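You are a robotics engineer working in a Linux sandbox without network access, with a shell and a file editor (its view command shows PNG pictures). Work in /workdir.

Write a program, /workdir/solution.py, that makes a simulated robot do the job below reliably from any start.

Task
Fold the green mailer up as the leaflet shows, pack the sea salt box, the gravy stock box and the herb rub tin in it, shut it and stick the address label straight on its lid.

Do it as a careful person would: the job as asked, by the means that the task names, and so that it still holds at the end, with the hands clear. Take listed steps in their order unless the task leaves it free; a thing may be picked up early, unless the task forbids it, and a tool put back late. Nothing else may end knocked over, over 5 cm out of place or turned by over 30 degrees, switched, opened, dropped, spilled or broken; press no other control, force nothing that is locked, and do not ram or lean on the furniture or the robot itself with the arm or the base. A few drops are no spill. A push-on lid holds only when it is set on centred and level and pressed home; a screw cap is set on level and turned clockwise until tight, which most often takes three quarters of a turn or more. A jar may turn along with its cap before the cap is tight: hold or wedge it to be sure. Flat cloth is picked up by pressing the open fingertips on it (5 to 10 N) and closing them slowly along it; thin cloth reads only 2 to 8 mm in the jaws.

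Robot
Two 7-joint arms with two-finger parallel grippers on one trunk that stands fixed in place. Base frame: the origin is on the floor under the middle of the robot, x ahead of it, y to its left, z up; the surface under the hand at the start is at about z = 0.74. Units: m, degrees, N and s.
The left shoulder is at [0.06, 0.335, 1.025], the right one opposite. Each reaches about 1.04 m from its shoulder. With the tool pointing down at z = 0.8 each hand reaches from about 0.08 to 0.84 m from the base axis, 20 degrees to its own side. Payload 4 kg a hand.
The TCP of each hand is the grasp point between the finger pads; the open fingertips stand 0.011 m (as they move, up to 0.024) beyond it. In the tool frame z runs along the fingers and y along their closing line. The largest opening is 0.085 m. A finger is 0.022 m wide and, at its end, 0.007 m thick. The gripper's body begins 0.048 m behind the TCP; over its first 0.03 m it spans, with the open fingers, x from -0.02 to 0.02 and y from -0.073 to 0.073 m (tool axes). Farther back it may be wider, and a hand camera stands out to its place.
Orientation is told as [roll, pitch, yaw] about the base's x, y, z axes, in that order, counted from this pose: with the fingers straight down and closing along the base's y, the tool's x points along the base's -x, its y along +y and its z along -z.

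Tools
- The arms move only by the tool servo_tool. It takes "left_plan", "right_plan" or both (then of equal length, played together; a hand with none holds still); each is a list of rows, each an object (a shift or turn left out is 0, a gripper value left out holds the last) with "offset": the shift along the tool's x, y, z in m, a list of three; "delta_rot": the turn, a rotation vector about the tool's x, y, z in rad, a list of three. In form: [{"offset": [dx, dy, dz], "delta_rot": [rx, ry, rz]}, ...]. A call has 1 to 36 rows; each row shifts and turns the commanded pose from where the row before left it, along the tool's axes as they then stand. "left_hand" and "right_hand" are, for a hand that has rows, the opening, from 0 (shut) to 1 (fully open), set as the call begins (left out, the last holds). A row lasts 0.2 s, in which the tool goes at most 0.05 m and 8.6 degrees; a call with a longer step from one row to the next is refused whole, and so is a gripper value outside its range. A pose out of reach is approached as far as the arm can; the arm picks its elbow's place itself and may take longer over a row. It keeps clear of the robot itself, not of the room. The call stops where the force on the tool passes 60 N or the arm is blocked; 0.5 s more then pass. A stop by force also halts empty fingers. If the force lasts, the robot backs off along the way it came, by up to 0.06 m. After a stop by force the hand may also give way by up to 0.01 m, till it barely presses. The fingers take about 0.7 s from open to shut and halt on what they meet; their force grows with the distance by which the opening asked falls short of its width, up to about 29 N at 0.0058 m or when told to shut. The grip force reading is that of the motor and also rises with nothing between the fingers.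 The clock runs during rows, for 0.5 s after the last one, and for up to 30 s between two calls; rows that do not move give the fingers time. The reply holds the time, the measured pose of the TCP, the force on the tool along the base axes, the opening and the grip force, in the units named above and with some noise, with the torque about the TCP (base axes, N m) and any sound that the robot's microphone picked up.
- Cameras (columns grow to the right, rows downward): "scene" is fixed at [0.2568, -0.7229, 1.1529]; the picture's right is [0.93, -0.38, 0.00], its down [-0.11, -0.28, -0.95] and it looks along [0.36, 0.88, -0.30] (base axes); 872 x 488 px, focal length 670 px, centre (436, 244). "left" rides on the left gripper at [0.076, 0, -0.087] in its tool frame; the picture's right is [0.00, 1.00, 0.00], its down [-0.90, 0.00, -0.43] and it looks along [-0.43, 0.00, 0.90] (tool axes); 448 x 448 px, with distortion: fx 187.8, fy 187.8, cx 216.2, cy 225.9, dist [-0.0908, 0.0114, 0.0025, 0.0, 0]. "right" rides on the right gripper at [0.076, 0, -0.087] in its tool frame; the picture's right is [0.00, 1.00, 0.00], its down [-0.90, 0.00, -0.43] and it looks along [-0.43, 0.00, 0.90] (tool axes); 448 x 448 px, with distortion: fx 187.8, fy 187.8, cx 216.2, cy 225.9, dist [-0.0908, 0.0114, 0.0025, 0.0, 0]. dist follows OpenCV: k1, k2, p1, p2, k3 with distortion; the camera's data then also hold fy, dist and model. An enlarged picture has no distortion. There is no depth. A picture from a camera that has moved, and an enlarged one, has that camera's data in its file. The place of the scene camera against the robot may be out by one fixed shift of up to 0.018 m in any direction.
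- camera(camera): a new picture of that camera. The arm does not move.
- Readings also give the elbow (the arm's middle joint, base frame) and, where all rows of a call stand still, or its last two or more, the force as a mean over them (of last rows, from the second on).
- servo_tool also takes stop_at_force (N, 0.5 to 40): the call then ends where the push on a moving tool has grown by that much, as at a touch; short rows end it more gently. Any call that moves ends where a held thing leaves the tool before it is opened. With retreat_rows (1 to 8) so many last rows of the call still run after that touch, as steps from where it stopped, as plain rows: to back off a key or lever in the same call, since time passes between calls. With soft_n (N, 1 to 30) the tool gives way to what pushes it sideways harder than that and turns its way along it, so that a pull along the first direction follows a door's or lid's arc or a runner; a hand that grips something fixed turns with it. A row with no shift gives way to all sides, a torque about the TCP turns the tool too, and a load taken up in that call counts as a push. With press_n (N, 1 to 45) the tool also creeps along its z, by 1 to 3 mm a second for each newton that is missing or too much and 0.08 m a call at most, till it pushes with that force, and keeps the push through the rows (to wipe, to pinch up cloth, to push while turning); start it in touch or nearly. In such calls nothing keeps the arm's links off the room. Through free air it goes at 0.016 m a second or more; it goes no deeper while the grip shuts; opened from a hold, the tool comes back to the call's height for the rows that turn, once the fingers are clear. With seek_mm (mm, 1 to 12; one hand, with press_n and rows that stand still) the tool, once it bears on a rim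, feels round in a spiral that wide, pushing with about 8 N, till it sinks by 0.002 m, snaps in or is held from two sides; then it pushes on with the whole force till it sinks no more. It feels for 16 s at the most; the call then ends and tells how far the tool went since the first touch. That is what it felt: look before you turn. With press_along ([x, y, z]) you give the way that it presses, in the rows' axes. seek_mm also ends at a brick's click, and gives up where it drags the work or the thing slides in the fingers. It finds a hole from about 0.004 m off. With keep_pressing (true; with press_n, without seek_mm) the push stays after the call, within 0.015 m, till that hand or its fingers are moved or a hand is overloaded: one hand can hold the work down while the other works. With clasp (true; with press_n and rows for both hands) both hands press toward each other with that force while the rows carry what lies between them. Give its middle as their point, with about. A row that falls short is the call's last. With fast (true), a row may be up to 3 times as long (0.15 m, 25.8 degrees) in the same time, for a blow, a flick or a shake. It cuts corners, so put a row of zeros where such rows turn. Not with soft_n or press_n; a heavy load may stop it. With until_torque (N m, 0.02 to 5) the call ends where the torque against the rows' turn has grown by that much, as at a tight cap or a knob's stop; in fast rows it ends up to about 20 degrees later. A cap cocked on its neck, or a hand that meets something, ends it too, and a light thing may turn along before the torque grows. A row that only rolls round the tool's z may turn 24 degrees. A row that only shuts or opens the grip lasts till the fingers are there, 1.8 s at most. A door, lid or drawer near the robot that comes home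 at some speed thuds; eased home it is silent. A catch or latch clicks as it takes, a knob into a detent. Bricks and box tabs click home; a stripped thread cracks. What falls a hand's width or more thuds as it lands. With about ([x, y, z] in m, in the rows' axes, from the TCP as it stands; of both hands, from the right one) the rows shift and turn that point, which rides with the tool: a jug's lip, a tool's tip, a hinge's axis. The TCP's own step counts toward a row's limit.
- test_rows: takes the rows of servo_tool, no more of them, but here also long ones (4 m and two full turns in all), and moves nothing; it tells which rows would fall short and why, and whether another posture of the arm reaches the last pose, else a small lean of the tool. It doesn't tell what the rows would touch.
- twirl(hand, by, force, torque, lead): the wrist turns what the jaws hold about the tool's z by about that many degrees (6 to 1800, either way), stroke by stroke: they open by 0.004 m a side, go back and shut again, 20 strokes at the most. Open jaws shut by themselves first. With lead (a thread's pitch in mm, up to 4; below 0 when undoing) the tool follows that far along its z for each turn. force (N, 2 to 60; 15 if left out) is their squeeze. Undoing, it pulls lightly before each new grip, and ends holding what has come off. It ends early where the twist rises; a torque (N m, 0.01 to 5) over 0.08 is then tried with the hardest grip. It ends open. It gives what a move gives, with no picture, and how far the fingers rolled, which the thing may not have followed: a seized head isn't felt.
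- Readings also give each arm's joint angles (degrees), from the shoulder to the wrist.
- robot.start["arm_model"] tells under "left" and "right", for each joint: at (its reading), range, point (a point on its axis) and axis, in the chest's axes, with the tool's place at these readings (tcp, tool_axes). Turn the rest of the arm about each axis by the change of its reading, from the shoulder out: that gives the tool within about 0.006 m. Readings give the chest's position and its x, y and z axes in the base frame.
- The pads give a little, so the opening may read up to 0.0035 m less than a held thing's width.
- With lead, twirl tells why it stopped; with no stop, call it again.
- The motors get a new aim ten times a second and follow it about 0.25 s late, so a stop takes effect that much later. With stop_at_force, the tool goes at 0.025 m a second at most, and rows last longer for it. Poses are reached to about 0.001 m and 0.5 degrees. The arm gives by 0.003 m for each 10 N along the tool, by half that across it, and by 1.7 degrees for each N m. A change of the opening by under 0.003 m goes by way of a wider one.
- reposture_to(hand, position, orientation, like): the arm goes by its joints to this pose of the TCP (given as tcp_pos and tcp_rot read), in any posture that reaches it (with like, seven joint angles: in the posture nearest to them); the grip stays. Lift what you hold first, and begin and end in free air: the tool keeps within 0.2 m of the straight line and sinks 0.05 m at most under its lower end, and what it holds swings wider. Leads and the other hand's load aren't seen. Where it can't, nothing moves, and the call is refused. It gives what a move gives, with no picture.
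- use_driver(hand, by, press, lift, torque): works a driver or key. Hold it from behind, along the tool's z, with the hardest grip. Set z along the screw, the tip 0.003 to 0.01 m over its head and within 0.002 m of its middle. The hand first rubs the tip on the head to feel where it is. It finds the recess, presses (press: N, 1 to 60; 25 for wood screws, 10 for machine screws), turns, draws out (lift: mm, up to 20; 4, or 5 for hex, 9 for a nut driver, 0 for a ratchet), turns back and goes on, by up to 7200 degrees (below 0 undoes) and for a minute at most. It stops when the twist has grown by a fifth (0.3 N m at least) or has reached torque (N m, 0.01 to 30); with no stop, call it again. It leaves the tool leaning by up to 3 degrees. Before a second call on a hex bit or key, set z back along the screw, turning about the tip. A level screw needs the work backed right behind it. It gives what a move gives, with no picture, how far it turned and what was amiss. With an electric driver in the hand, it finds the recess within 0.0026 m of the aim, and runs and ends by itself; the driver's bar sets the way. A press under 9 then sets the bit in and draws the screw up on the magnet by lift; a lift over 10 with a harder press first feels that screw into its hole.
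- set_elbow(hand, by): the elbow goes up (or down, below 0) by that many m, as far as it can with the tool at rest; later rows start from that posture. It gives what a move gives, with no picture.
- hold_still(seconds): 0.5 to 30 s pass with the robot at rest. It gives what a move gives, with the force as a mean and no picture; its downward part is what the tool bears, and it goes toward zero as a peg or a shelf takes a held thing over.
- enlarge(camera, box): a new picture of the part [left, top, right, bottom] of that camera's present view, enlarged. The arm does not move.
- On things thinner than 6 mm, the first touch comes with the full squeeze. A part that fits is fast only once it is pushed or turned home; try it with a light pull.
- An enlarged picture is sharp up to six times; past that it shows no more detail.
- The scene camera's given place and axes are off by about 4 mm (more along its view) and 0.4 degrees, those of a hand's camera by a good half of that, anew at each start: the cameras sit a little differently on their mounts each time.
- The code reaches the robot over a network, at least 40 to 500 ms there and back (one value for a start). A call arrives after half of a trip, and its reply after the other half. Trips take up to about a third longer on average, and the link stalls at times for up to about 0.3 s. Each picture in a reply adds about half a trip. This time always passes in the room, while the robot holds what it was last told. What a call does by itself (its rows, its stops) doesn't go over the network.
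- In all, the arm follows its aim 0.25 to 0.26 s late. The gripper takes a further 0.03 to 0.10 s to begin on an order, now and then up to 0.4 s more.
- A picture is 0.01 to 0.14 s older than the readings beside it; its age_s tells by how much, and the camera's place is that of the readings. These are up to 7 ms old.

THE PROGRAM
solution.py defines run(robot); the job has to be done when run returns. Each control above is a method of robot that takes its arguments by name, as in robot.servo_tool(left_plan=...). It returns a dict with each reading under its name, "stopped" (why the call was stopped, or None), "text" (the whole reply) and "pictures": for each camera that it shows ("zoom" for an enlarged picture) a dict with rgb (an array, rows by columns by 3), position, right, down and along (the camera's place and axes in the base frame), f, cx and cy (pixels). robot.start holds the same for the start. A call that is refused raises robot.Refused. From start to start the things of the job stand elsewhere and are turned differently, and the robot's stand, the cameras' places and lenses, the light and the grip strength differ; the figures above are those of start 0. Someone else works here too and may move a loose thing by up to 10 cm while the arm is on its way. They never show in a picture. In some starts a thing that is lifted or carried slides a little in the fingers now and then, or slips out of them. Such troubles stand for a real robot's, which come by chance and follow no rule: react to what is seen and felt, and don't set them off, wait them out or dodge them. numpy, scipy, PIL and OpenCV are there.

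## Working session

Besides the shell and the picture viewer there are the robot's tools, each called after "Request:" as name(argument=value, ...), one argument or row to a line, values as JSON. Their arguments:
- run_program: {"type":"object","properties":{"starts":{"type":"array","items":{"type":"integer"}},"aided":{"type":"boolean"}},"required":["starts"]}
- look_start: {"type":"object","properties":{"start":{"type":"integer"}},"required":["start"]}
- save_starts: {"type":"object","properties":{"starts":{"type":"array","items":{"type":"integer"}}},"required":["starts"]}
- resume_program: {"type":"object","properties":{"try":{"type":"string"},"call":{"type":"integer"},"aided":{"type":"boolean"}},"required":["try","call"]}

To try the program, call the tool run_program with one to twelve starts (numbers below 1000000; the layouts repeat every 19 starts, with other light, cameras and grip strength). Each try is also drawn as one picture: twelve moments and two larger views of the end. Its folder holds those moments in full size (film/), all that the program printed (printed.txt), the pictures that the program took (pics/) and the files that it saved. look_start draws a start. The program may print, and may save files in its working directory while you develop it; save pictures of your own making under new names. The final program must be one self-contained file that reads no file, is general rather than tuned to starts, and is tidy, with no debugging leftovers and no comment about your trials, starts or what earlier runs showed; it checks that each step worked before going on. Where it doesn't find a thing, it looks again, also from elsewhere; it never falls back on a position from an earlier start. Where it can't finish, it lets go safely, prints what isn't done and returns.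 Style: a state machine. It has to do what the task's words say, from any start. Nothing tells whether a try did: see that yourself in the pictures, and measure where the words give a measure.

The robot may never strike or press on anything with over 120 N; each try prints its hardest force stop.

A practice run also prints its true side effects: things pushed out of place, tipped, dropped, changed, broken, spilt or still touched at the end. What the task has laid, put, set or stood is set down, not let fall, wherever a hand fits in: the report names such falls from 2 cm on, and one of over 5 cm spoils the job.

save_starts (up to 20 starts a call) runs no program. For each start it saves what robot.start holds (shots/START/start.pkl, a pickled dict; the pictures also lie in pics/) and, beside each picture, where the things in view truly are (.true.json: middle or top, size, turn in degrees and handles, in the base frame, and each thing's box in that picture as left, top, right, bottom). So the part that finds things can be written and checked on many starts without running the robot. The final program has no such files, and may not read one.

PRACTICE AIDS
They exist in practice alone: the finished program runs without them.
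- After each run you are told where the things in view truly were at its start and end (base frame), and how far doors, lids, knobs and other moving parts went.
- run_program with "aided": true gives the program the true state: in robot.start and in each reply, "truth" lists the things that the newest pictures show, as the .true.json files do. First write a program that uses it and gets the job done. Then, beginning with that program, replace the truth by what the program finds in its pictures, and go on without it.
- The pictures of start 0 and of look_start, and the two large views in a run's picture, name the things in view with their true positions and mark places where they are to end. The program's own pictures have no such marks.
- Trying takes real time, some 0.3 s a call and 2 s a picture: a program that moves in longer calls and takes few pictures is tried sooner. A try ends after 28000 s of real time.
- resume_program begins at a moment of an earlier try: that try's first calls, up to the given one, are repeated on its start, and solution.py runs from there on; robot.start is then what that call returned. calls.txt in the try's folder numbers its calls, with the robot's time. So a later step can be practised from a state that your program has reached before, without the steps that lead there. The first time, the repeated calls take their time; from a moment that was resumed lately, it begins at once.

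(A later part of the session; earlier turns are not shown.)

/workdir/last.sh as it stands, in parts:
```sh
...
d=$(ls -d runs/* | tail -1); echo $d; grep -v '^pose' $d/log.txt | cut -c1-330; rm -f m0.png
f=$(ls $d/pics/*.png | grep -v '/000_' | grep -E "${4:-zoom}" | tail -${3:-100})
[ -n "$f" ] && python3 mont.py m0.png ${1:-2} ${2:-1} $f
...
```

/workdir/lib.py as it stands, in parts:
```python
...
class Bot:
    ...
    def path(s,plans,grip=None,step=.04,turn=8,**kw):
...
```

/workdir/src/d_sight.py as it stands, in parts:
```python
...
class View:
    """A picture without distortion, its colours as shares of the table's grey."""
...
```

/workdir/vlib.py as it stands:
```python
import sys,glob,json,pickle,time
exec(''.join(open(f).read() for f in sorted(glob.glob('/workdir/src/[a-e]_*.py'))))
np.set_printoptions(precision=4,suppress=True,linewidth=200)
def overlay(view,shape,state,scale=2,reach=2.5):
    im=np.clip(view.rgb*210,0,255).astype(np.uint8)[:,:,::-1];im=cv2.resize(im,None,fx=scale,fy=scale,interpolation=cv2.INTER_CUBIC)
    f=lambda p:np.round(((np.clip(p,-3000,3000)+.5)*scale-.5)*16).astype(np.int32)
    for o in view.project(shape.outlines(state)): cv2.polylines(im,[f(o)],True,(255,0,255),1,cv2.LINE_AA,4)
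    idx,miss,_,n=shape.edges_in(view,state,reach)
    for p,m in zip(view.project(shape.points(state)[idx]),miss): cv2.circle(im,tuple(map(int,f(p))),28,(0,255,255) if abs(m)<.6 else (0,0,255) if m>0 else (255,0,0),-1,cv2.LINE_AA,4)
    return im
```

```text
truly, parts that move: green mailer tuck flap turns from 90 (shut) to 0 (open) degrees: -0 at the start, -0 to -0 on the way, -0 at the end; green mailer lid turns from 90 (shut) to 0 (open) degrees: -0 at the start, -0 to -0 on the way, -0 at the end; green mailer left lid wing turns from 90 (shut) to 0 (open) degrees: 0 at the start, 0 to 0 on the way, 0 at the end; green mailer right lid wing turns from 90 (shut) to 0 (open) degrees: 0 at the start, 0 to 0 on the way, 0 at the end; green mailer back wall turns from 90 (shut) to 0 (open) degrees: -0 at the start, -0 to -0 on the way, -0 at the end; green mailer left back ear turns from 90 (shut) to 0 (open) degrees: 0 at the start, 0 to 0 on the way, 0 at the end; green mailer right back ear turns from 90 (shut) to 0 (open) degrees: 0 at the start, 0 to 0 on the way, 0 at the end; green mailer right inner wall turns from 90 (shut) to 0 (open) degrees: 0 at the start, 0 to 0 on the way, 0 at the end

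start 6: the program ran to its end; ended at 21 s after 8 calls; force stops 0; side effects: none; picture: runs/062_start6/film.png
truly, at the start (base frame, m): green mailer middle [0.518, 0.023, 0.741], turned -107.0 degrees; sea salt box middle [0.465, 0.297, 0.749], turned -60.0 degrees; green mailer inside top [0.522, 0.022, 0.743], turned -107.0 degrees; gravy stock box middle [0.795, 0.326, 0.748], turned 29.0 degrees; herb rub tin middle [0.724, 0.207, 0.749], turned -166.0 degrees; address label middle [0.479, -0.437, 0.815], turned -88.0 degrees; green mailer left inner wall middle [0.579, 0.228, 0.741], turned to 0.0 degrees (shut 90.0, open 0.0); green mailer left wall top middle [0.568, 0.191, 0.741], turned to 0.0 degrees (shut 90.0, open 0.0); green mailer right outer wall middle [0.479, -0.106, 0.741], turned to -0.0 degrees (shut 90.0, open 0.0); green mailer right wall top middle [0.468, -0.144, 0.741], turned to 0.0 degrees (shut 90.0, open 0.0); green mailer right front ear middle [0.393, -0.066, 0.741], turned to -0.0 degrees (shut 90.0, open 0.0); green mailer right inner wall middle [0.457, -0.182, 0.741], turned to 0.0 degrees (shut 90.0, open 0.0); green mailer left outer wall middle [0.557, 0.152, 0.741], turned to -0.0 degrees (shut 90.0, open 0.0); green mailer left front ear middle [0.462, 0.166, 0.741], turned to -0.0 degrees (shut 90.0, open 0.0); green mailer right back ear middle [0.573, -0.12, 0.741], turned to 0.0 degrees (shut 90.0, open 0.0); green mailer front wall middle [0.427, 0.05, 0.741], turned to -0.0 degrees (shut 90.0, open 0.0)
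truly, at the end (base frame, m): green mailer middle [0.518, 0.023, 0.741], turned -107.0 degrees; sea salt box middle [0.465, 0.297, 0.749], turned -60.0 degrees; green mailer inside top [0.522, 0.022, 0.743], turned -107.0 degrees; gravy stock box middle [0.795, 0.326, 0.748], turned 29.0 degrees; herb rub tin middle [0.724, 0.207, 0.749], turned -166.0 degrees; address label middle [0.479, -0.437, 0.815], turned -88.0 degrees; green mailer right wall top middle [0.468, -0.144, 0.741], turned to 0.0 degrees (shut 90.0, open 0.0); green mailer right outer wall middle [0.479, -0.106, 0.741], turned to -0.0 degrees (shut 90.0, open 0.0); green mailer right inner wall middle [0.457, -0.182, 0.741], turned to 0.0 degrees (shut 90.0, open 0.0); green mailer right back ear middle [0.573, -0.12, 0.741], turned to 0.0 degrees (shut 90.0, open 0.0); green mailer left inner wall middle [0.579, 0.228, 0.741], turned to 0.0 degrees (shut 90.0, open 0.0); green mailer left wall top middle [0.568, 0.191, 0.741], turned to 0.0 degrees (shut 90.0, open 0.0); green mailer left front ear middle [0.462, 0.166, 0.741], turned to -0.0 degrees (shut 90.0, open 0.0); green mailer left outer wall middle [0.557, 0.152, 0.741], turned to -0.0 degrees (shut 90.0, open 0.0); green mailer right front ear middle [0.393, -0.066, 0.741], turned to -0.0 degrees (shut 90.0, open 0.0); green mailer right lid wing middle [0.666, -0.141, 0.741], turned to 0.0 degrees (shut 90.0, open 0.0)
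truly, parts that move: green mailer left inner wall turns from 90 (shut) to 0 (open) degrees: 0 at the start, 0 to 0 on the way, 0 at the end; green mailer left wall top turns from 90 (shut) to 0 (open) degrees: 0 at the start, 0 to 0 on the way, 0 at the end; green mailer right outer wall turns from 90 (shut) to 0 (open) degrees: -0 at the start, -0 to -0 on the way, -0 at the end; green mailer right wall top turns from 90 (shut) to 0 (open) degrees: 0 at the start, 0 to 0 on the way, 0 at the end; green mailer right front ear turns from 90 (shut) to 0 (open) degrees: -0 at the start, -0 to -0 on the way, -0 at the end; green mailer right inner wall turns from 90 (shut) to 0 (open) degrees: 0 at the start, 0 to 0 on the way, 0 at the end; green mailer left outer wall turns from 90 (shut) to 0 (open) degrees: -0 at the start, -0 to -0 on the way, -0 at the end; green mailer left front ear turns from 90 (shut) to 0 (open) degrees: -0 at the start, -0 to -0 on the way, -0 at the end

start 7: the program ran to its end; ended at 12 s after 8 calls; force stops 0; side effects: none; picture: runs/062_start7/film.png
truly, at the start (base frame, m): green mailer middle [0.537, 0.071, 0.741], turned 154.0 degrees; sea salt box middle [0.46, 0.409, 0.749], turned 14.0 degrees; green mailer inside top [0.536, 0.067, 0.743], turned 154.0 degrees; gravy stock box middle [0.752, 0.367, 0.748], turned 18.0 degrees; herb rub tin middle [0.598, 0.28, 0.749], turned -122.0 degrees; address label middle [0.526, -0.335, 0.815], turned -71.0 degrees; green mailer lid middle [0.454, -0.1, 0.741], turned to -0.0 degrees (shut 90.0, open 0.0); green mailer tuck flap middle [0.415, -0.181, 0.741], turned to -0.0 degrees (shut 90.0, open 0.0); green mailer back wall middle [0.495, -0.015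, 0.741], turned to -0.0 degrees (shut 90.0, open 0.0); green mailer right lid wing middle [0.352, -0.049, 0.741], turned to 0.0 degrees (shut 90.0, open 0.0); green mailer left lid wing middle [0.557, -0.15, 0.741], turned to 0.0 degrees (shut 90.0, open 0.0); green mailer right front ear middle [0.47, 0.209, 0.741], turned to -0.0 degrees (shut 90.0, open 0.0); green mailer right back ear middle [0.387, 0.039, 0.741], turned to 0.0 degrees (shut 90.0, open 0.0); green mailer left back ear middle [0.605, -0.067, 0.741], turned to 0.0 degrees (shut 90.0, open 0.0); label feeder middle [0.561, -0.323, 0.777], turned -71.0 degrees; green mailer front wall middle [0.579, 0.156, 0.741], turned to 0.0 degrees (shut 90.0, open 0.0)
truly, at the end (base frame, m): green mailer middle [0.537, 0.071, 0.741], turned 154.0 degrees; sea salt box middle [0.46, 0.409, 0.749], turned 14.0 degrees; green mailer inside top [0.536, 0.067, 0.743], turned 154.0 degrees; gravy stock box middle [0.752, 0.367, 0.748], turned 18.0 degrees; herb rub tin middle [0.598, 0.28, 0.749], turned -122.0 degrees; address label middle [0.526, -0.335, 0.815], turned -71.0 degrees; green mailer left lid wing middle [0.557, -0.15, 0.741], turned to 0.0 degrees (shut 90.0, open 0.0); green mailer lid middle [0.454, -0.1, 0.741], turned to -0.0 degrees (shut 90.0, open 0.0); green mailer right front ear middle [0.47, 0.209, 0.741], turned to -0.0 degrees (shut 90.0, open 0.0); green mailer tuck flap middle [0.415, -0.181, 0.741], turned to -0.0 degrees (shut 90.0, open 0.0); label feeder middle [0.561, -0.323, 0.777], turned -71.0 degrees; green mailer left back ear middle [0.605, -0.067, 0.741], turned to 0.0 degrees (shut 90.0, open 0.0); green mailer back wall middle [0.495, -0.015, 0.741], turned to -0.0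 degrees (shut 90.0, open 0.0); green mailer front wall middle [0.579, 0.156, 0.741], turned to 0.0 degrees (shut 90.0, open 0.0); green mailer right outer wall middle [0.416, 0.13, 0.741], turned to -0.0 degrees (shut 90.0, open 0.0); green mailer right wall top middle [0.38, 0.147, 0.741], turned to 0.0 degrees (shut 90.0, open 0.0)
truly, parts that move: green mailer lid turns from 90 (shut) to 0 (open) degrees: -0 at the start, -0 to -0 on the way, -0 at the end; green mailer tuck flap turns from 90 (shut) to 0 (open) degrees: -0 at the start, -0 to -0 on the way, -0 at the end; green mailer back wall turns from 90 (shut) to 0 (open) degrees: -0 at the start, -0 to -0 on the way, -0 at the end; green mailer right lid wing turns from 90 (shut) to 0 (open) degrees: 0 at the start, 0 to 0 on the way, 0 at the end; green mailer left lid wing turns from 90 (shut) to 0 (open) degrees: 0 at the start, 0 to 0 on the way, 0 at the end; green mailer right front ear turns from 90 (shut) to 0 (open) degrees: -0 at the start, -0 to -0 on the way, -0 at the end; green mailer right back ear turns from 90 (shut) to 0 (open) degrees: 0 at the start, 0 to 0 on the way, 0 at the end; green mailer left back ear turns from 90 (shut) to 0 (open) degrees: 0 at the start, 0 to 0 on the way, 0 at the end

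start 9: the program ran to its end; ended at 23 s after 8 calls; force stops 0; side effects: none; picture: runs/062_start9/film.png
truly, at the start (base frame, m): green mailer middle [0.529, 0.019, 0.741], turned -128.0 degrees; sea salt box middle [0.426, 0.298, 0.749], turned 66.0 degrees; green mailer inside top [0.532, 0.016, 0.743], turned -128.0 degrees; gravy stock box middle [0.422, 0.401, 0.748], turned -75.0 degrees; herb rub tin middle [0.574, 0.435, 0.749], turned -144.0 degrees; address label middle [0.471, -0.339, 0.815], turned -102.0 degrees; green mailer right front ear middle [0.379, -0.018, 0.741], turned to -0.0 degrees (shut 90.0, open 0.0); green mailer right outer wall middle [0.445, -0.087, 0.741], turned to -0.0 degrees (shut 90.0, open 0.0); green mailer right wall top middle [0.42, -0.118, 0.741], turned to 0.0 degrees (shut 90.0, open 0.0); green mailer right inner wall middle [0.396, -0.149, 0.741], turned to 0.0 degrees (shut 90.0, open 0.0); green mailer front wall middle [0.454, 0.078, 0.741], turned to 0.0 degrees (shut 90.0, open 0.0); green mailer left front ear middle [0.53, 0.173, 0.741], turned to -0.0 degrees (shut 90.0, open 0.0); green mailer right back ear middle [0.527, -0.135, 0.741], turned to 0.0 degrees (shut 90.0, open 0.0); green mailer left wall top middle [0.637, 0.156, 0.741], turned to 0.0 degrees (shut 90.0, open 0.0); green mailer back wall middle [0.604, -0.04, 0.741], turned to -0.0 degrees (shut 90.0, open 0.0); green mailer left outer wall middle [0.612, 0.125, 0.741], turned to -0.0 degrees (shut 90.0, open 0.0)
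truly, at the end (base frame, m): green mailer middle [0.529, 0.019, 0.741], turned -128.0 degrees; sea salt box middle [0.426, 0.298, 0.749], turned 66.0 degrees; green mailer inside top [0.532, 0.016, 0.743], turned -128.0 degrees; gravy stock box middle [0.422, 0.401, 0.748], turned -75.0 degrees; herb rub tin middle [0.574, 0.435, 0.749], turned -144.0 degrees; address label middle [0.471, -0.339, 0.815], turned -102.0 degrees; green mailer right back ear middle [0.527, -0.135, 0.741], turned to 0.0 degrees (shut 90.0, open 0.0); green mailer right outer wall middle [0.445, -0.087, 0.741], turned to -0.0 degrees (shut 90.0, open 0.0); green mailer right wall top middle [0.42, -0.118, 0.741], turned to 0.0 degrees (shut 90.0, open 0.0); green mailer right inner wall middle [0.396, -0.149, 0.741], turned to 0.0 degrees (shut 90.0, open 0.0); green mailer left front ear middle [0.53, 0.173, 0.741], turned to -0.0 degrees (shut 90.0, open 0.0); green mailer right lid wing middle [0.606, -0.188, 0.741], turned to 0.0 degrees (shut 90.0, open 0.0); label feeder middle [0.508, -0.346, 0.777], turned -102.0 degrees; green mailer back wall middle [0.604, -0.04, 0.741], turned to -0.0 degrees (shut 90.0, open 0.0); green mailer right front ear middle [0.379, -0.018, 0.741], turned to -0.0 degrees (shut 90.0, open 0.0); green mailer left wall top middle [0.637, 0.156, 0.741], turned to 0.0 degrees (shut 90.0, open 0.0)
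truly, parts that move: green mailer right front ear turns from 90 (shut) to 0 (open) degrees: -0 at the start, -0 to -0 on the way, -0 at the end; green mailer right outer wall turns from 90 (shut) to 0 (open) degrees: -0 at the start, -0 to -0 on the way, -0 at the end; green mailer right wall top turns from 90 (shut) to 0 (open) degrees: 0 at the start, 0 to 0 on the way, 0 at the end; green mailer right inner wall turns from 90 (shut) to 0 (open) degrees: 0 at the start, 0 to 0 on the way, 0 at the end; green mailer front wall turns from 90 (shut) to 0 (open) degrees: 0 at the start, 0 to 0 on the way, 0 at the end; green mailer left front ear turns from 90 (shut) to 0 (open) degrees: -0 at the start, -0 to -0 on the way, -0 at the end; green mailer right back ear turns from 90 (shut) to 0 (open) degrees: 0 at the start, 0 to 0 on the way, 0 at the end; green mailer left wall top turns from 90 (shut) to 0 (open) degrees: 0 at the start, 0 to 0 on the way, 0 at the end

start 11: the program ran to its end; ended at 22 s after 8 calls; force stops 0; side effects: none; picture: runs/062_start11/film.png
truly, at the start (base frame, m): green mailer middle [0.465, -0.044, 0.741], turned -71.0 degrees; sea salt box middle [0.469, 0.341, 0.749], turned 151.0 degrees; green mailer inside top [0.469, -0.043, 0.743], turned -71.0 degrees; gravy stock box middle [0.677, 0.326, 0.748], turned 53.0 degrees; herb rub tin middle [0.627, 0.22, 0.749], turned -37.0 degrees; address label middle [0.649, -0.319, 0.815], turned -121.0 degrees; green mailer left inner wall middle [0.396, 0.159, 0.741], turned to 0.0 degrees (shut 90.0, open 0.0); green mailer left wall top middle [0.409, 0.121, 0.741], turned to 0.0 degrees (shut 90.0, open 0.0); green mailer left back ear middle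 [0.515, 0.101, 0.741], turned to 0.0 degrees (shut 90.0, open 0.0); green mailer left lid wing middle [0.608, 0.125, 0.741], turned to 0.0 degrees (shut 90.0, open 0.0); green mailer left outer wall middle [0.422, 0.084, 0.741], turned to -0.0 degrees (shut 90.0, open 0.0); green mailer right wall top middle [0.521, -0.21, 0.741], turned to 0.0 degrees (shut 90.0, open 0.0); green mailer right outer wall middle [0.509, -0.172, 0.741], turned to -0.0 degrees (shut 90.0, open 0.0); green mailer right inner wall middle [0.534, -0.247, 0.741], turned to 0.0 degrees (shut 90.0, open 0.0); green mailer right front ear middle [0.415, -0.189, 0.741], turned to -0.0 degrees (shut 90.0, open 0.0); green mailer right back ear middle [0.593, -0.129, 0.741], turned to 0.0 degrees (shut 90.0, open 0.0)
truly, at the end (base frame, m): green mailer middle [0.465, -0.044, 0.741], turned -71.0 degrees; sea salt box middle [0.469, 0.341, 0.749], turned 151.0 degrees; green mailer inside top [0.469, -0.043, 0.743], turned -71.0 degrees; gravy stock box middle [0.677, 0.326, 0.748], turned 53.0 degrees; herb rub tin middle [0.627, 0.22, 0.749], turned -37.0 degrees; address label middle [0.649, -0.319, 0.815], turned -121.0 degrees; green mailer right outer wall middle [0.509, -0.172, 0.741], turned to -0.0 degrees (shut 90.0, open 0.0); green mailer right wall top middle [0.521, -0.21, 0.741], turned to 0.0 degrees (shut 90.0, open 0.0); green mailer right front ear middle [0.415, -0.189, 0.741], turned to -0.0 degrees (shut 90.0, open 0.0); green mailer right back ear middle [0.593, -0.129, 0.741], turned to 0.0 degrees (shut 90.0, open 0.0); green mailer right inner wall middle [0.534, -0.247, 0.741], turned to 0.0 degrees (shut 90.0, open 0.0); green mailer front wall middle [0.375,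 -0.075, 0.741], turned to -0.0 degrees (shut 90.0, open 0.0); green mailer back wall middle [0.556, -0.013, 0.741], turned to -0.0 degrees (shut 90.0, open 0.0); green mailer left inner wall middle [0.396, 0.159, 0.741], turned to 0.0 degrees (shut 90.0, open 0.0); green mailer left back ear middle [0.515, 0.101, 0.741], turned to 0.0 degrees (shut 90.0, open 0.0); green mailer left wall top middle [0.409, 0.121, 0.741], turned to 0.0 degrees (shut 90.0, open 0.0)
truly, parts that move: green mailer left inner wall turns from 90 (shut) to 0 (open) degrees: 0 at the start, 0 to 0 on the way, 0 at the end; green mailer left wall top turns from 90 (shut) to 0 (open) degrees: 0 at the start, 0 to 0 on the way, 0 at the end; green mailer left back ear turns from 90 (shut) to 0 (open) degrees: 0 at the start, 0 to 0 on the way, 0 at the end; green mailer left lid wing turns from 90 (shut) to 0 (open) degrees: 0 at the start, 0 to 0 on the way, 0 at the end; green mailer left outer wall turns from 90 (shut) to 0 (open) degrees: -0 at the start, -0 to -0 on the way, -0 at the end; green mailer right wall top turns from 90 (shut) to 0 (open) degrees: 0 at the start, 0 to 0 on the way, 0 at the end; green mailer right outer wall turns from 90 (shut) to 0 (open) degrees: -0 at the start, -0 to -0 on the way, -0 at the end; green mailer right inner wall turns from 90 (shut) to 0 (open) degrees: 0 at the start, 0 to 0 on the way, 0 at the end

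start 13: the program ran to its end; ended at 14 s after 8 calls; force stops 0; side effects: none; picture: runs/062_start13/film.png
truly, at the start (base frame, m): green mailer middle [0.424, 0.156, 0.741], turned -104.0 degrees; sea salt box middle [0.6, 0.41, 0.749], turned -17.0 degrees; green mailer inside top [0.428, 0.155, 0.743], turned -104.0 degrees; gravy stock box middle [0.607, 0.312, 0.748], turned 93.0 degrees; herb rub tin middle [0.51, 0.481, 0.749], turned -93.0 degrees; address label middle [0.596, -0.207, 0.815], turned -67.0 degrees; green mailer right inner wall middle [0.374, -0.052, 0.741], turned to 0.0 degrees (shut 90.0, open 0.0); green mailer right wall top middle [0.383, -0.014, 0.741], turned to 0.0 degrees (shut 90.0, open 0.0); green mailer right outer wall middle [0.392, 0.025, 0.741], turned to -0.0 degrees (shut 90.0, open 0.0); green mailer right front ear middle [0.304, 0.06, 0.741], turned to -0.0 degrees (shut 90.0, open 0.0); green mailer right back ear middle [0.487, 0.016, 0.741], turned to 0.0 degrees (shut 90.0, open 0.0); green mailer left inner wall middle [0.474, 0.364, 0.741], turned to 0.0 degrees (shut 90.0, open 0.0); green mailer left wall top middle [0.465, 0.326, 0.741], turned to 0.0 degrees (shut 90.0, open 0.0); green mailer left outer wall middle [0.455, 0.287, 0.741], turned to -0.0 degrees (shut 90.0, open 0.0); green mailer right lid wing middle [0.581, 0.001, 0.741], turned to 0.0 degrees (shut 90.0, open 0.0); green mailer front wall middle [0.331, 0.178, 0.741], turned to -0.0 degrees (shut 90.0, open 0.0)
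truly, at the end (base frame, m): green mailer middle [0.424, 0.156, 0.741], turned -104.0 degrees; sea salt box middle [0.6, 0.41, 0.749], turned -17.0 degrees; green mailer inside top [0.428, 0.155, 0.743], turned -104.0 degrees; gravy stock box middle [0.607, 0.312, 0.748], turned 93.0 degrees; herb rub tin middle [0.51, 0.481, 0.749], turned -93.0 degrees; address label middle [0.596, -0.207, 0.815], turned -67.0 degrees; label feeder middle [0.63, -0.193, 0.777], turned -67.0 degrees; green mailer left back ear middle [0.544, 0.252, 0.741], turned to 0.0 degrees (shut 90.0, open 0.0); green mailer left outer wall middle [0.455, 0.287, 0.741], turned to -0.0 degrees (shut 90.0, open 0.0); green mailer left wall top middle [0.465, 0.326, 0.741], turned to 0.0 degrees (shut 90.0, open 0.0); green mailer left inner wall middle [0.474, 0.364, 0.741], turned to 0.0 degrees (shut 90.0, open 0.0); green mailer back wall middle [0.517, 0.134, 0.741], turned to -0.0 degrees (shut 90.0, open 0.0); green mailer left lid wing middle [0.635, 0.223, 0.741], turned to 0.0 degrees (shut 90.0, open 0.0); green mailer left front ear middle [0.361, 0.296, 0.741], turned to -0.0 degrees (shut 90.0, open 0.0); green mailer right inner wall middle [0.374, -0.052, 0.741], turned to 0.0 degrees (shut 90.0, open 0.0); green mailer right back ear middle [0.487, 0.016, 0.741], turned to 0.0 degrees (shut 90.0, open 0.0)
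truly, parts that move: green mailer right inner wall turns from 90 (shut) to 0 (open) degrees: 0 at the start, 0 to 0 on the way, 0 at the end; green mailer right wall top turns from 90 (shut) to 0 (open) degrees: 0 at the start, 0 to 0 on the way, 0 at the end; green mailer right outer wall turns from 90 (shut) to 0 (open) degrees: -0 at the start, -0 to -0 on the way, -0 at the end; green mailer right front ear turns from 90 (shut) to 0 (open) degrees: -0 at the start, -0 to -0 on the way, -0 at the end; green mailer right back ear turns from 90 (shut) to 0 (open) degrees: 0 at the start, 0 to 0 on the way, 0 at the end; green mailer left inner wall turns from 90 (shut) to 0 (open) degrees: 0 at the start, 0 to 0 on the way, 0 at the end; green mailer left wall top turns from 90 (shut) to 0 (open) degrees: 0 at the start, 0 to 0 on the way, 0 at the end; green mailer left outer wall turns from 90 (shut) to 0 (open) degrees: -0 at the start, -0 to -0 on the way, -0 at the end

start 16: the program ran to its end; ended at 16 s after 8 calls; force stops 0; side effects: none; picture: runs/062_start16/film.png
truly, at the start (base frame, m): green mailer middle [0.518, 0.01, 0.741], turned -94.0 degrees; sea salt box middle [0.378, 0.234, 0.749], turned -21.0 degrees; green mailer inside top [0.522, 0.01, 0.743], turned -94.0 degrees; gravy stock box middle [0.689, 0.361, 0.748], turned 57.0 degrees; herb rub tin middle [0.572, 0.444, 0.749], turned 95.0 degrees; address label middle [0.551, -0.327, 0.815], turned -123.0 degrees; green mailer left inner wall middle [0.531, 0.224, 0.741], turned to 0.0 degrees (shut 90.0, open 0.0); green mailer left wall top middle [0.529, 0.184, 0.741], turned to 0.0 degrees (shut 90.0, open 0.0); green mailer right front ear middle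 [0.417, -0.106, 0.741], turned to -0.0 degrees (shut 90.0, open 0.0); green mailer right outer wall middle [0.51, -0.125, 0.741], turned to -0.0 degrees (shut 90.0, open 0.0); green mailer right wall top middle [0.507, -0.165, 0.741], turned to 0.0 degrees (shut 90.0, open 0.0); green mailer left outer wall middle [0.526, 0.145, 0.741], turned to -0.0 degrees (shut 90.0, open 0.0); green mailer front wall middle [0.423, 0.016, 0.741], turned to -0.0 degrees (shut 90.0, open 0.0); green mailer right inner wall middle [0.505, -0.204, 0.741], turned to 0.0 degrees (shut 90.0, open 0.0); green mailer left front ear middle [0.432, 0.137, 0.741], turned to -0.0 degrees (shut 90.0, open 0.0); green mailer right back ear middle [0.605, -0.117, 0.741], turned to 0.0 degrees (shut 90.0, open 0.0)
truly, at the end (base frame, m): green mailer middle [0.518, 0.01, 0.741], turned -94.0 degrees; sea salt box middle [0.378, 0.234, 0.749], turned -21.0 degrees; green mailer inside top [0.522, 0.01, 0.743], turned -94.0 degrees; gravy stock box middle [0.689, 0.361, 0.748], turned 57.0 degrees; herb rub tin middle [0.572, 0.444, 0.749], turned 95.0 degrees; address label middle [0.551, -0.327, 0.815], turned -123.0 degrees; green mailer right wall top middle [0.507, -0.165, 0.741], turned to 0.0 degrees (shut 90.0, open 0.0); green mailer right outer wall middle [0.51, -0.125, 0.741], turned to -0.0 degrees (shut 90.0, open 0.0); green mailer right inner wall middle [0.505, -0.204, 0.741], turned to 0.0 degrees (shut 90.0, open 0.0); green mailer left inner wall middle [0.531, 0.224, 0.741], turned to 0.0 degrees (shut 90.0, open 0.0); green mailer right front ear middle [0.417, -0.106, 0.741], turned to -0.0 degrees (shut 90.0, open 0.0); green mailer left wall top middle [0.529, 0.184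, 0.741], turned to 0.0 degrees (shut 90.0, open 0.0); green mailer right back ear middle [0.605, -0.117, 0.741], turned to 0.0 degrees (shut 90.0, open 0.0); green mailer left outer wall middle [0.526, 0.145, 0.741], turned to -0.0 degrees (shut 90.0, open 0.0); green mailer left front ear middle [0.432, 0.137, 0.741], turned to -0.0 degrees (shut 90.0, open 0.0); label feeder middle [0.582, -0.347, 0.777], turned -123.0 degrees
truly, parts that move: green mailer left inner wall turns from 90 (shut) to 0 (open) degrees: 0 at the start, 0 to 0 on the way, 0 at the end; green mailer left wall top turns from 90 (shut) to 0 (open) degrees: 0 at the start, 0 to 0 on the way, 0 at the end; green mailer right front ear turns from 90 (shut) to 0 (open) degrees: -0 at the start, -0 to -0 on the way, -0 at the end; green mailer right outer wall turns from 90 (shut) to 0 (open) degrees: -0 at the start, -0 to -0 on the way, -0 at the end; green mailer right wall top turns from 90 (shut) to 0 (open) degrees: 0 at the start, 0 to 0 on the way, 0 at the end; green mailer left outer wall turns from 90 (shut) to 0 (open) degrees: -0 at the start, -0 to -0 on the way, -0 at the end; green mailer front wall turns from 90 (shut) to 0 (open) degrees: -0 at the start, -0 to -0 on the way, -0 at the end; green mailer right inner wall turns from 90 (shut) to 0 (open) degrees: 0 at the start, 0 to 0 on the way, 0 at the end

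start 18: the program ran to its end; ended at 20 s after 8 calls; force stops 0; side effects: none; picture: runs/062_start18/film.png
truly, at the start (base frame, m): green mailer middle [0.43, 0.027, 0.741], turned -79.0 degrees; sea salt box middle [0.586, 0.306, 0.749], turned 106.0 degrees; green mailer inside top [0.434, 0.028, 0.743], turned -79.0 degrees; gravy stock box middle [0.355, 0.345, 0.748], turned -8.0 degrees; herb rub tin middle [0.443, 0.452, 0.749], turned 105.0 degrees; address label middle [0.554, -0.369, 0.815], turned -98.0 degrees; green mailer left lid wing middle [0.595, 0.174, 0.741], turned to 0.0 degrees (shut 90.0, open 0.0); green mailer left back ear middle [0.5, 0.164, 0.741], turned to 0.0 degrees (shut 90.0, open 0.0); green mailer left inner wall middle [0.39, 0.238, 0.741], turned to 0.0 degrees (shut 90.0, open 0.0); green mailer left wall top middle [0.398, 0.199, 0.741], turned to 0.0 degrees (shut 90.0, open 0.0); green mailer right outer wall middle [0.455, -0.106, 0.741], turned to -0.0 degrees (shut 90.0, open 0.0); green mailer right wall top middle [0.462, -0.145, 0.741], turned to 0.0 degrees (shut 90.0, open 0.0); green mailer left outer wall middle [0.405, 0.16, 0.741], turned to -0.0 degrees (shut 90.0, open 0.0); green mailer right front ear middle [0.36, -0.11, 0.741], turned to -0.0 degrees (shut 90.0, open 0.0); green mailer right inner wall middle [0.469, -0.183, 0.741], turned to 0.0 degrees (shut 90.0, open 0.0); green mailer right back ear middle [0.545, -0.075, 0.741], turned to 0.0 degrees (shut 90.0, open 0.0)
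truly, at the end (base frame, m): green mailer middle [0.43, 0.027, 0.741], turned -79.0 degrees; sea salt box middle [0.586, 0.306, 0.749], turned 106.0 degrees; green mailer inside top [0.434, 0.028, 0.743], turned -79.0 degrees; gravy stock box middle [0.355, 0.345, 0.748], turned -8.0 degrees; herb rub tin middle [0.443, 0.452, 0.749], turned 105.0 degrees; address label middle [0.554, -0.369, 0.815], turned -98.0 degrees; green mailer right wall top middle [0.462, -0.145, 0.741], turned to 0.0 degrees (shut 90.0, open 0.0); green mailer right inner wall middle [0.469, -0.183, 0.741], turned to 0.0 degrees (shut 90.0, open 0.0); green mailer right outer wall middle [0.455, -0.106, 0.741], turned to -0.0 degrees (shut 90.0, open 0.0); green mailer right back ear middle [0.545, -0.075, 0.741], turned to 0.0 degrees (shut 90.0, open 0.0); green mailer left back ear middle [0.5, 0.164, 0.741], turned to 0.0 degrees (shut 90.0, open 0.0); green mailer left inner wall middle [0.39, 0.238, 0.741], turned to 0.0 degrees (shut 90.0, open 0.0); green mailer left wall top middle [0.398, 0.199, 0.741], turned to 0.0 degrees (shut 90.0, open 0.0); green mailer left lid wing middle [0.595, 0.174, 0.741], turned to 0.0 degrees (shut 90.0, open 0.0); green mailer left outer wall middle [0.405, 0.16, 0.741], turned to -0.0 degrees (shut 90.0, open 0.0); green mailer right front ear middle [0.36, -0.11, 0.741], turned to -0.0 degrees (shut 90.0, open 0.0)
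truly, parts that move: green mailer left lid wing turns from 90 (shut) to 0 (open) degrees: 0 at the start, 0 to 0 on the way, 0 at the end; green mailer left back ear turns from 90 (shut) to 0 (open) degrees: 0 at the start, 0 to 0 on the way, 0 at the end; green mailer left inner wall turns from 90 (shut) to 0 (open) degrees: 0 at the start, 0 to 0 on the way, 0 at the end; green mailer left wall top turns from 90 (shut) to 0 (open) degrees: 0 at the start, 0 to 0 on the way, 0 at the end; green mailer right outer wall turns from 90 (shut) to 0 (open) degrees: -0 at the start, -0 to -0 on the way, -0 at the end; green mailer right wall top turns from 90 (shut) to 0 (open) degrees: 0 at the start, 0 to 0 on the way, 0 at the end; green mailer left outer wall turns from 90 (shut) to 0 (open) degrees: -0 at the start, -0 to -0 on the way, -0 at the end; green mailer right front ear turns from 90 (shut) to 0 (open) degrees: -0 at the start, -0 to -0 on the way, -0 at the end
```

```bash
cd /workdir; cat >> vlib.py <<'E'
import os
def load(run):
    run='/workdir/runs/'+run;tr={}
    for l in open(run+'/truth.jsonl'):
        n,tag,t=json.loads(l);tr[n]=(tag,{x['name'].replace('green mailer ',''):x for x in t})
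    out=[]
    for f in sorted(glob.glob(run+'/pics/*.png'),key=lambda f:int(os.path.basename(f).split('_')[0])):
        n,c=os.path.basename(f)[:-4].split('_')[:2];n=int(n)
        if not os.path.exists(f[:-4]+'.json'): continue
        p=json.load(open(f[:-4]+'.json'));p['rgb']=cv2.imread(f)[:,:,::-1];out.append((n,c,p,*tr.get(n,('',{}))))
    return out
def show(v): return np.clip(v.rgb*210,0,255).astype(np.uint8)[:,:,::-1]
def grid(ims,cols,f='/workdir/m0.png'):
    h=max(i.shape[0] for i in ims);w=max(i.shape[1] for i in ims);ims=[np.pad(i,((0,h-i.shape[0]),(0,w-i.shape[1]),(0,0))) for i in ims]
    ims+=[ims[0]*0]*(-len(ims)%cols);cv2.imwrite(f,np.vstack([np.hstack(ims[k:k+cols]) for k in range(0,len(ims),cols)]))
E
cat runs/062_start*/log.txt | cut -c1-130; python3 - <<'E'
exec(open('/workdir/vlib.py').read())
ims=[]
for st in (1,9,18):
    for n,c,p,tag,T in load(f'062_start{st}'):
        if n and c!='scene': ims.append(cv2.resize(show(View(c,p,np.zeros(6))),None,fx=.85,fy=.85,interpolation=cv2.INTER_AREA))
grid(ims,4)
E
```

```text
17.3 [23.5, 23.0, 37.9, 80.2, -13.9, 81.6, -75.5] [31.5, 33.1, -0.8, 59.3, 0.2, 87.6, 57.8]
21.8 [19.2, 18.8, 17.0, 82.6, -5.8, 79.1, -2.4] [35.2, 23.2, 20.2, 76.6, -7.9, 81.3, -15.5]
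17.6 [23.2, 22.9, 37.5, 80.1, -13.8, 81.6, -75.6] [31.5, 33.2, -1.1, 59.3, 0.5, 87.6, 57.8]
21.4 [19.2, 19.1, 16.6, 82.2, -5.4, 79.6, -2.9] [34.8, 23.2, 19.7, 76.6, -7.9, 81.4, -15.6]
8.9 [23.1, 23.1, 37.5, 79.9, -13.9, 81.8, -75.9] [32.8, 33.1, 1.6, 59.4, -0.8, 87.6, 58.4]
13.4 [19.1, 19.0, 16.4, 82.6, -5.3, 79.3, -2.6] [35.1, 23.4, 20.3, 76.2, -7.9, 81.7, -15.2]
10.3 [23.9, 22.9, 38.6, 80.3, -14.3, 81.4, -75.6] [31.8, 33.3, -0.6, 59.1, 0.4, 87.7, 57.7]
14.8 [19.6, 19.2, 17.4, 82.1, -5.6, 80.0, -2.1] [35.2, 23.1, 20.1, 77.0, -7.9, 81.0, -15.4]
16.9 [22.9, 23.1, 37.3, 79.8, -13.9, 81.9, -75.7] [31.4, 33.3, -1.2, 59.2, 0.6, 87.7, 57.4]
20.2 [19.3, 18.5, 16.4, 83.1, -5.2, 78.8, -2.7] [34.7, 23.1, 19.7, 76.7, -7.8, 81.2, -15.1]
8.8 [23.0, 22.8, 37.0, 80.1, -13.4, 81.4, -76.2] [32.0, 33.1, -0.3, 59.5, 0.4, 87.4, 57.8]
12.7 [20.0, 19.0, 18.0, 82.3, -6.0, 79.7, -2.0] [33.7, 23.3, 18.5, 76.5, -7.7, 81.4, -15.8]
8.6 [23.1, 22.9, 37.5, 80.1, -14.0, 81.4, -75.8] [32.6, 33.2, 1.3, 59.3, -1.0, 87.7, 58.7]
11.7 [19.2, 19.0, 16.5, 82.5, -5.1, 79.7, -2.7] [35.2, 23.1, 20.2, 76.8, -7.7, 81.3, -15.5]
17.3 [23.6, 23.1, 38.2, 80.0, -14.1, 81.6, -75.4] [31.6, 33.1, -1.3, 59.5, 1.0, 87.4, 57.2]
20.7 [19.7, 18.7, 17.2, 82.9, -5.6, 79.1, -2.6] [34.3, 23.4, 19.4, 76.2, -8.0, 81.6, -15.3]
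9.0 [24.0, 23.1, 38.8, 80.3, -14.4, 81.4, -75.5] [31.7, 33.1, -1.0, 59.3, 0.7, 87.6, 57.6]
12.2 [19.8, 18.8, 17.7, 82.6, -5.8, 79.6, -1.8] [34.9, 23.4, 20.1, 76.5, -8.2, 81.3, -15.2]
17.0 [23.8, 23.2, 38.6, 79.9, -14.3, 81.9, -75.2] [32.1, 33.2, 0.1, 59.3, -0.1, 87.7, 57.9]
21.7 [20.0, 18.8, 17.6, 82.7, -5.5, 79.3, -2.6] [34.3, 23.4, 18.9, 76.5, -7.4, 81.3, -15.8]
```

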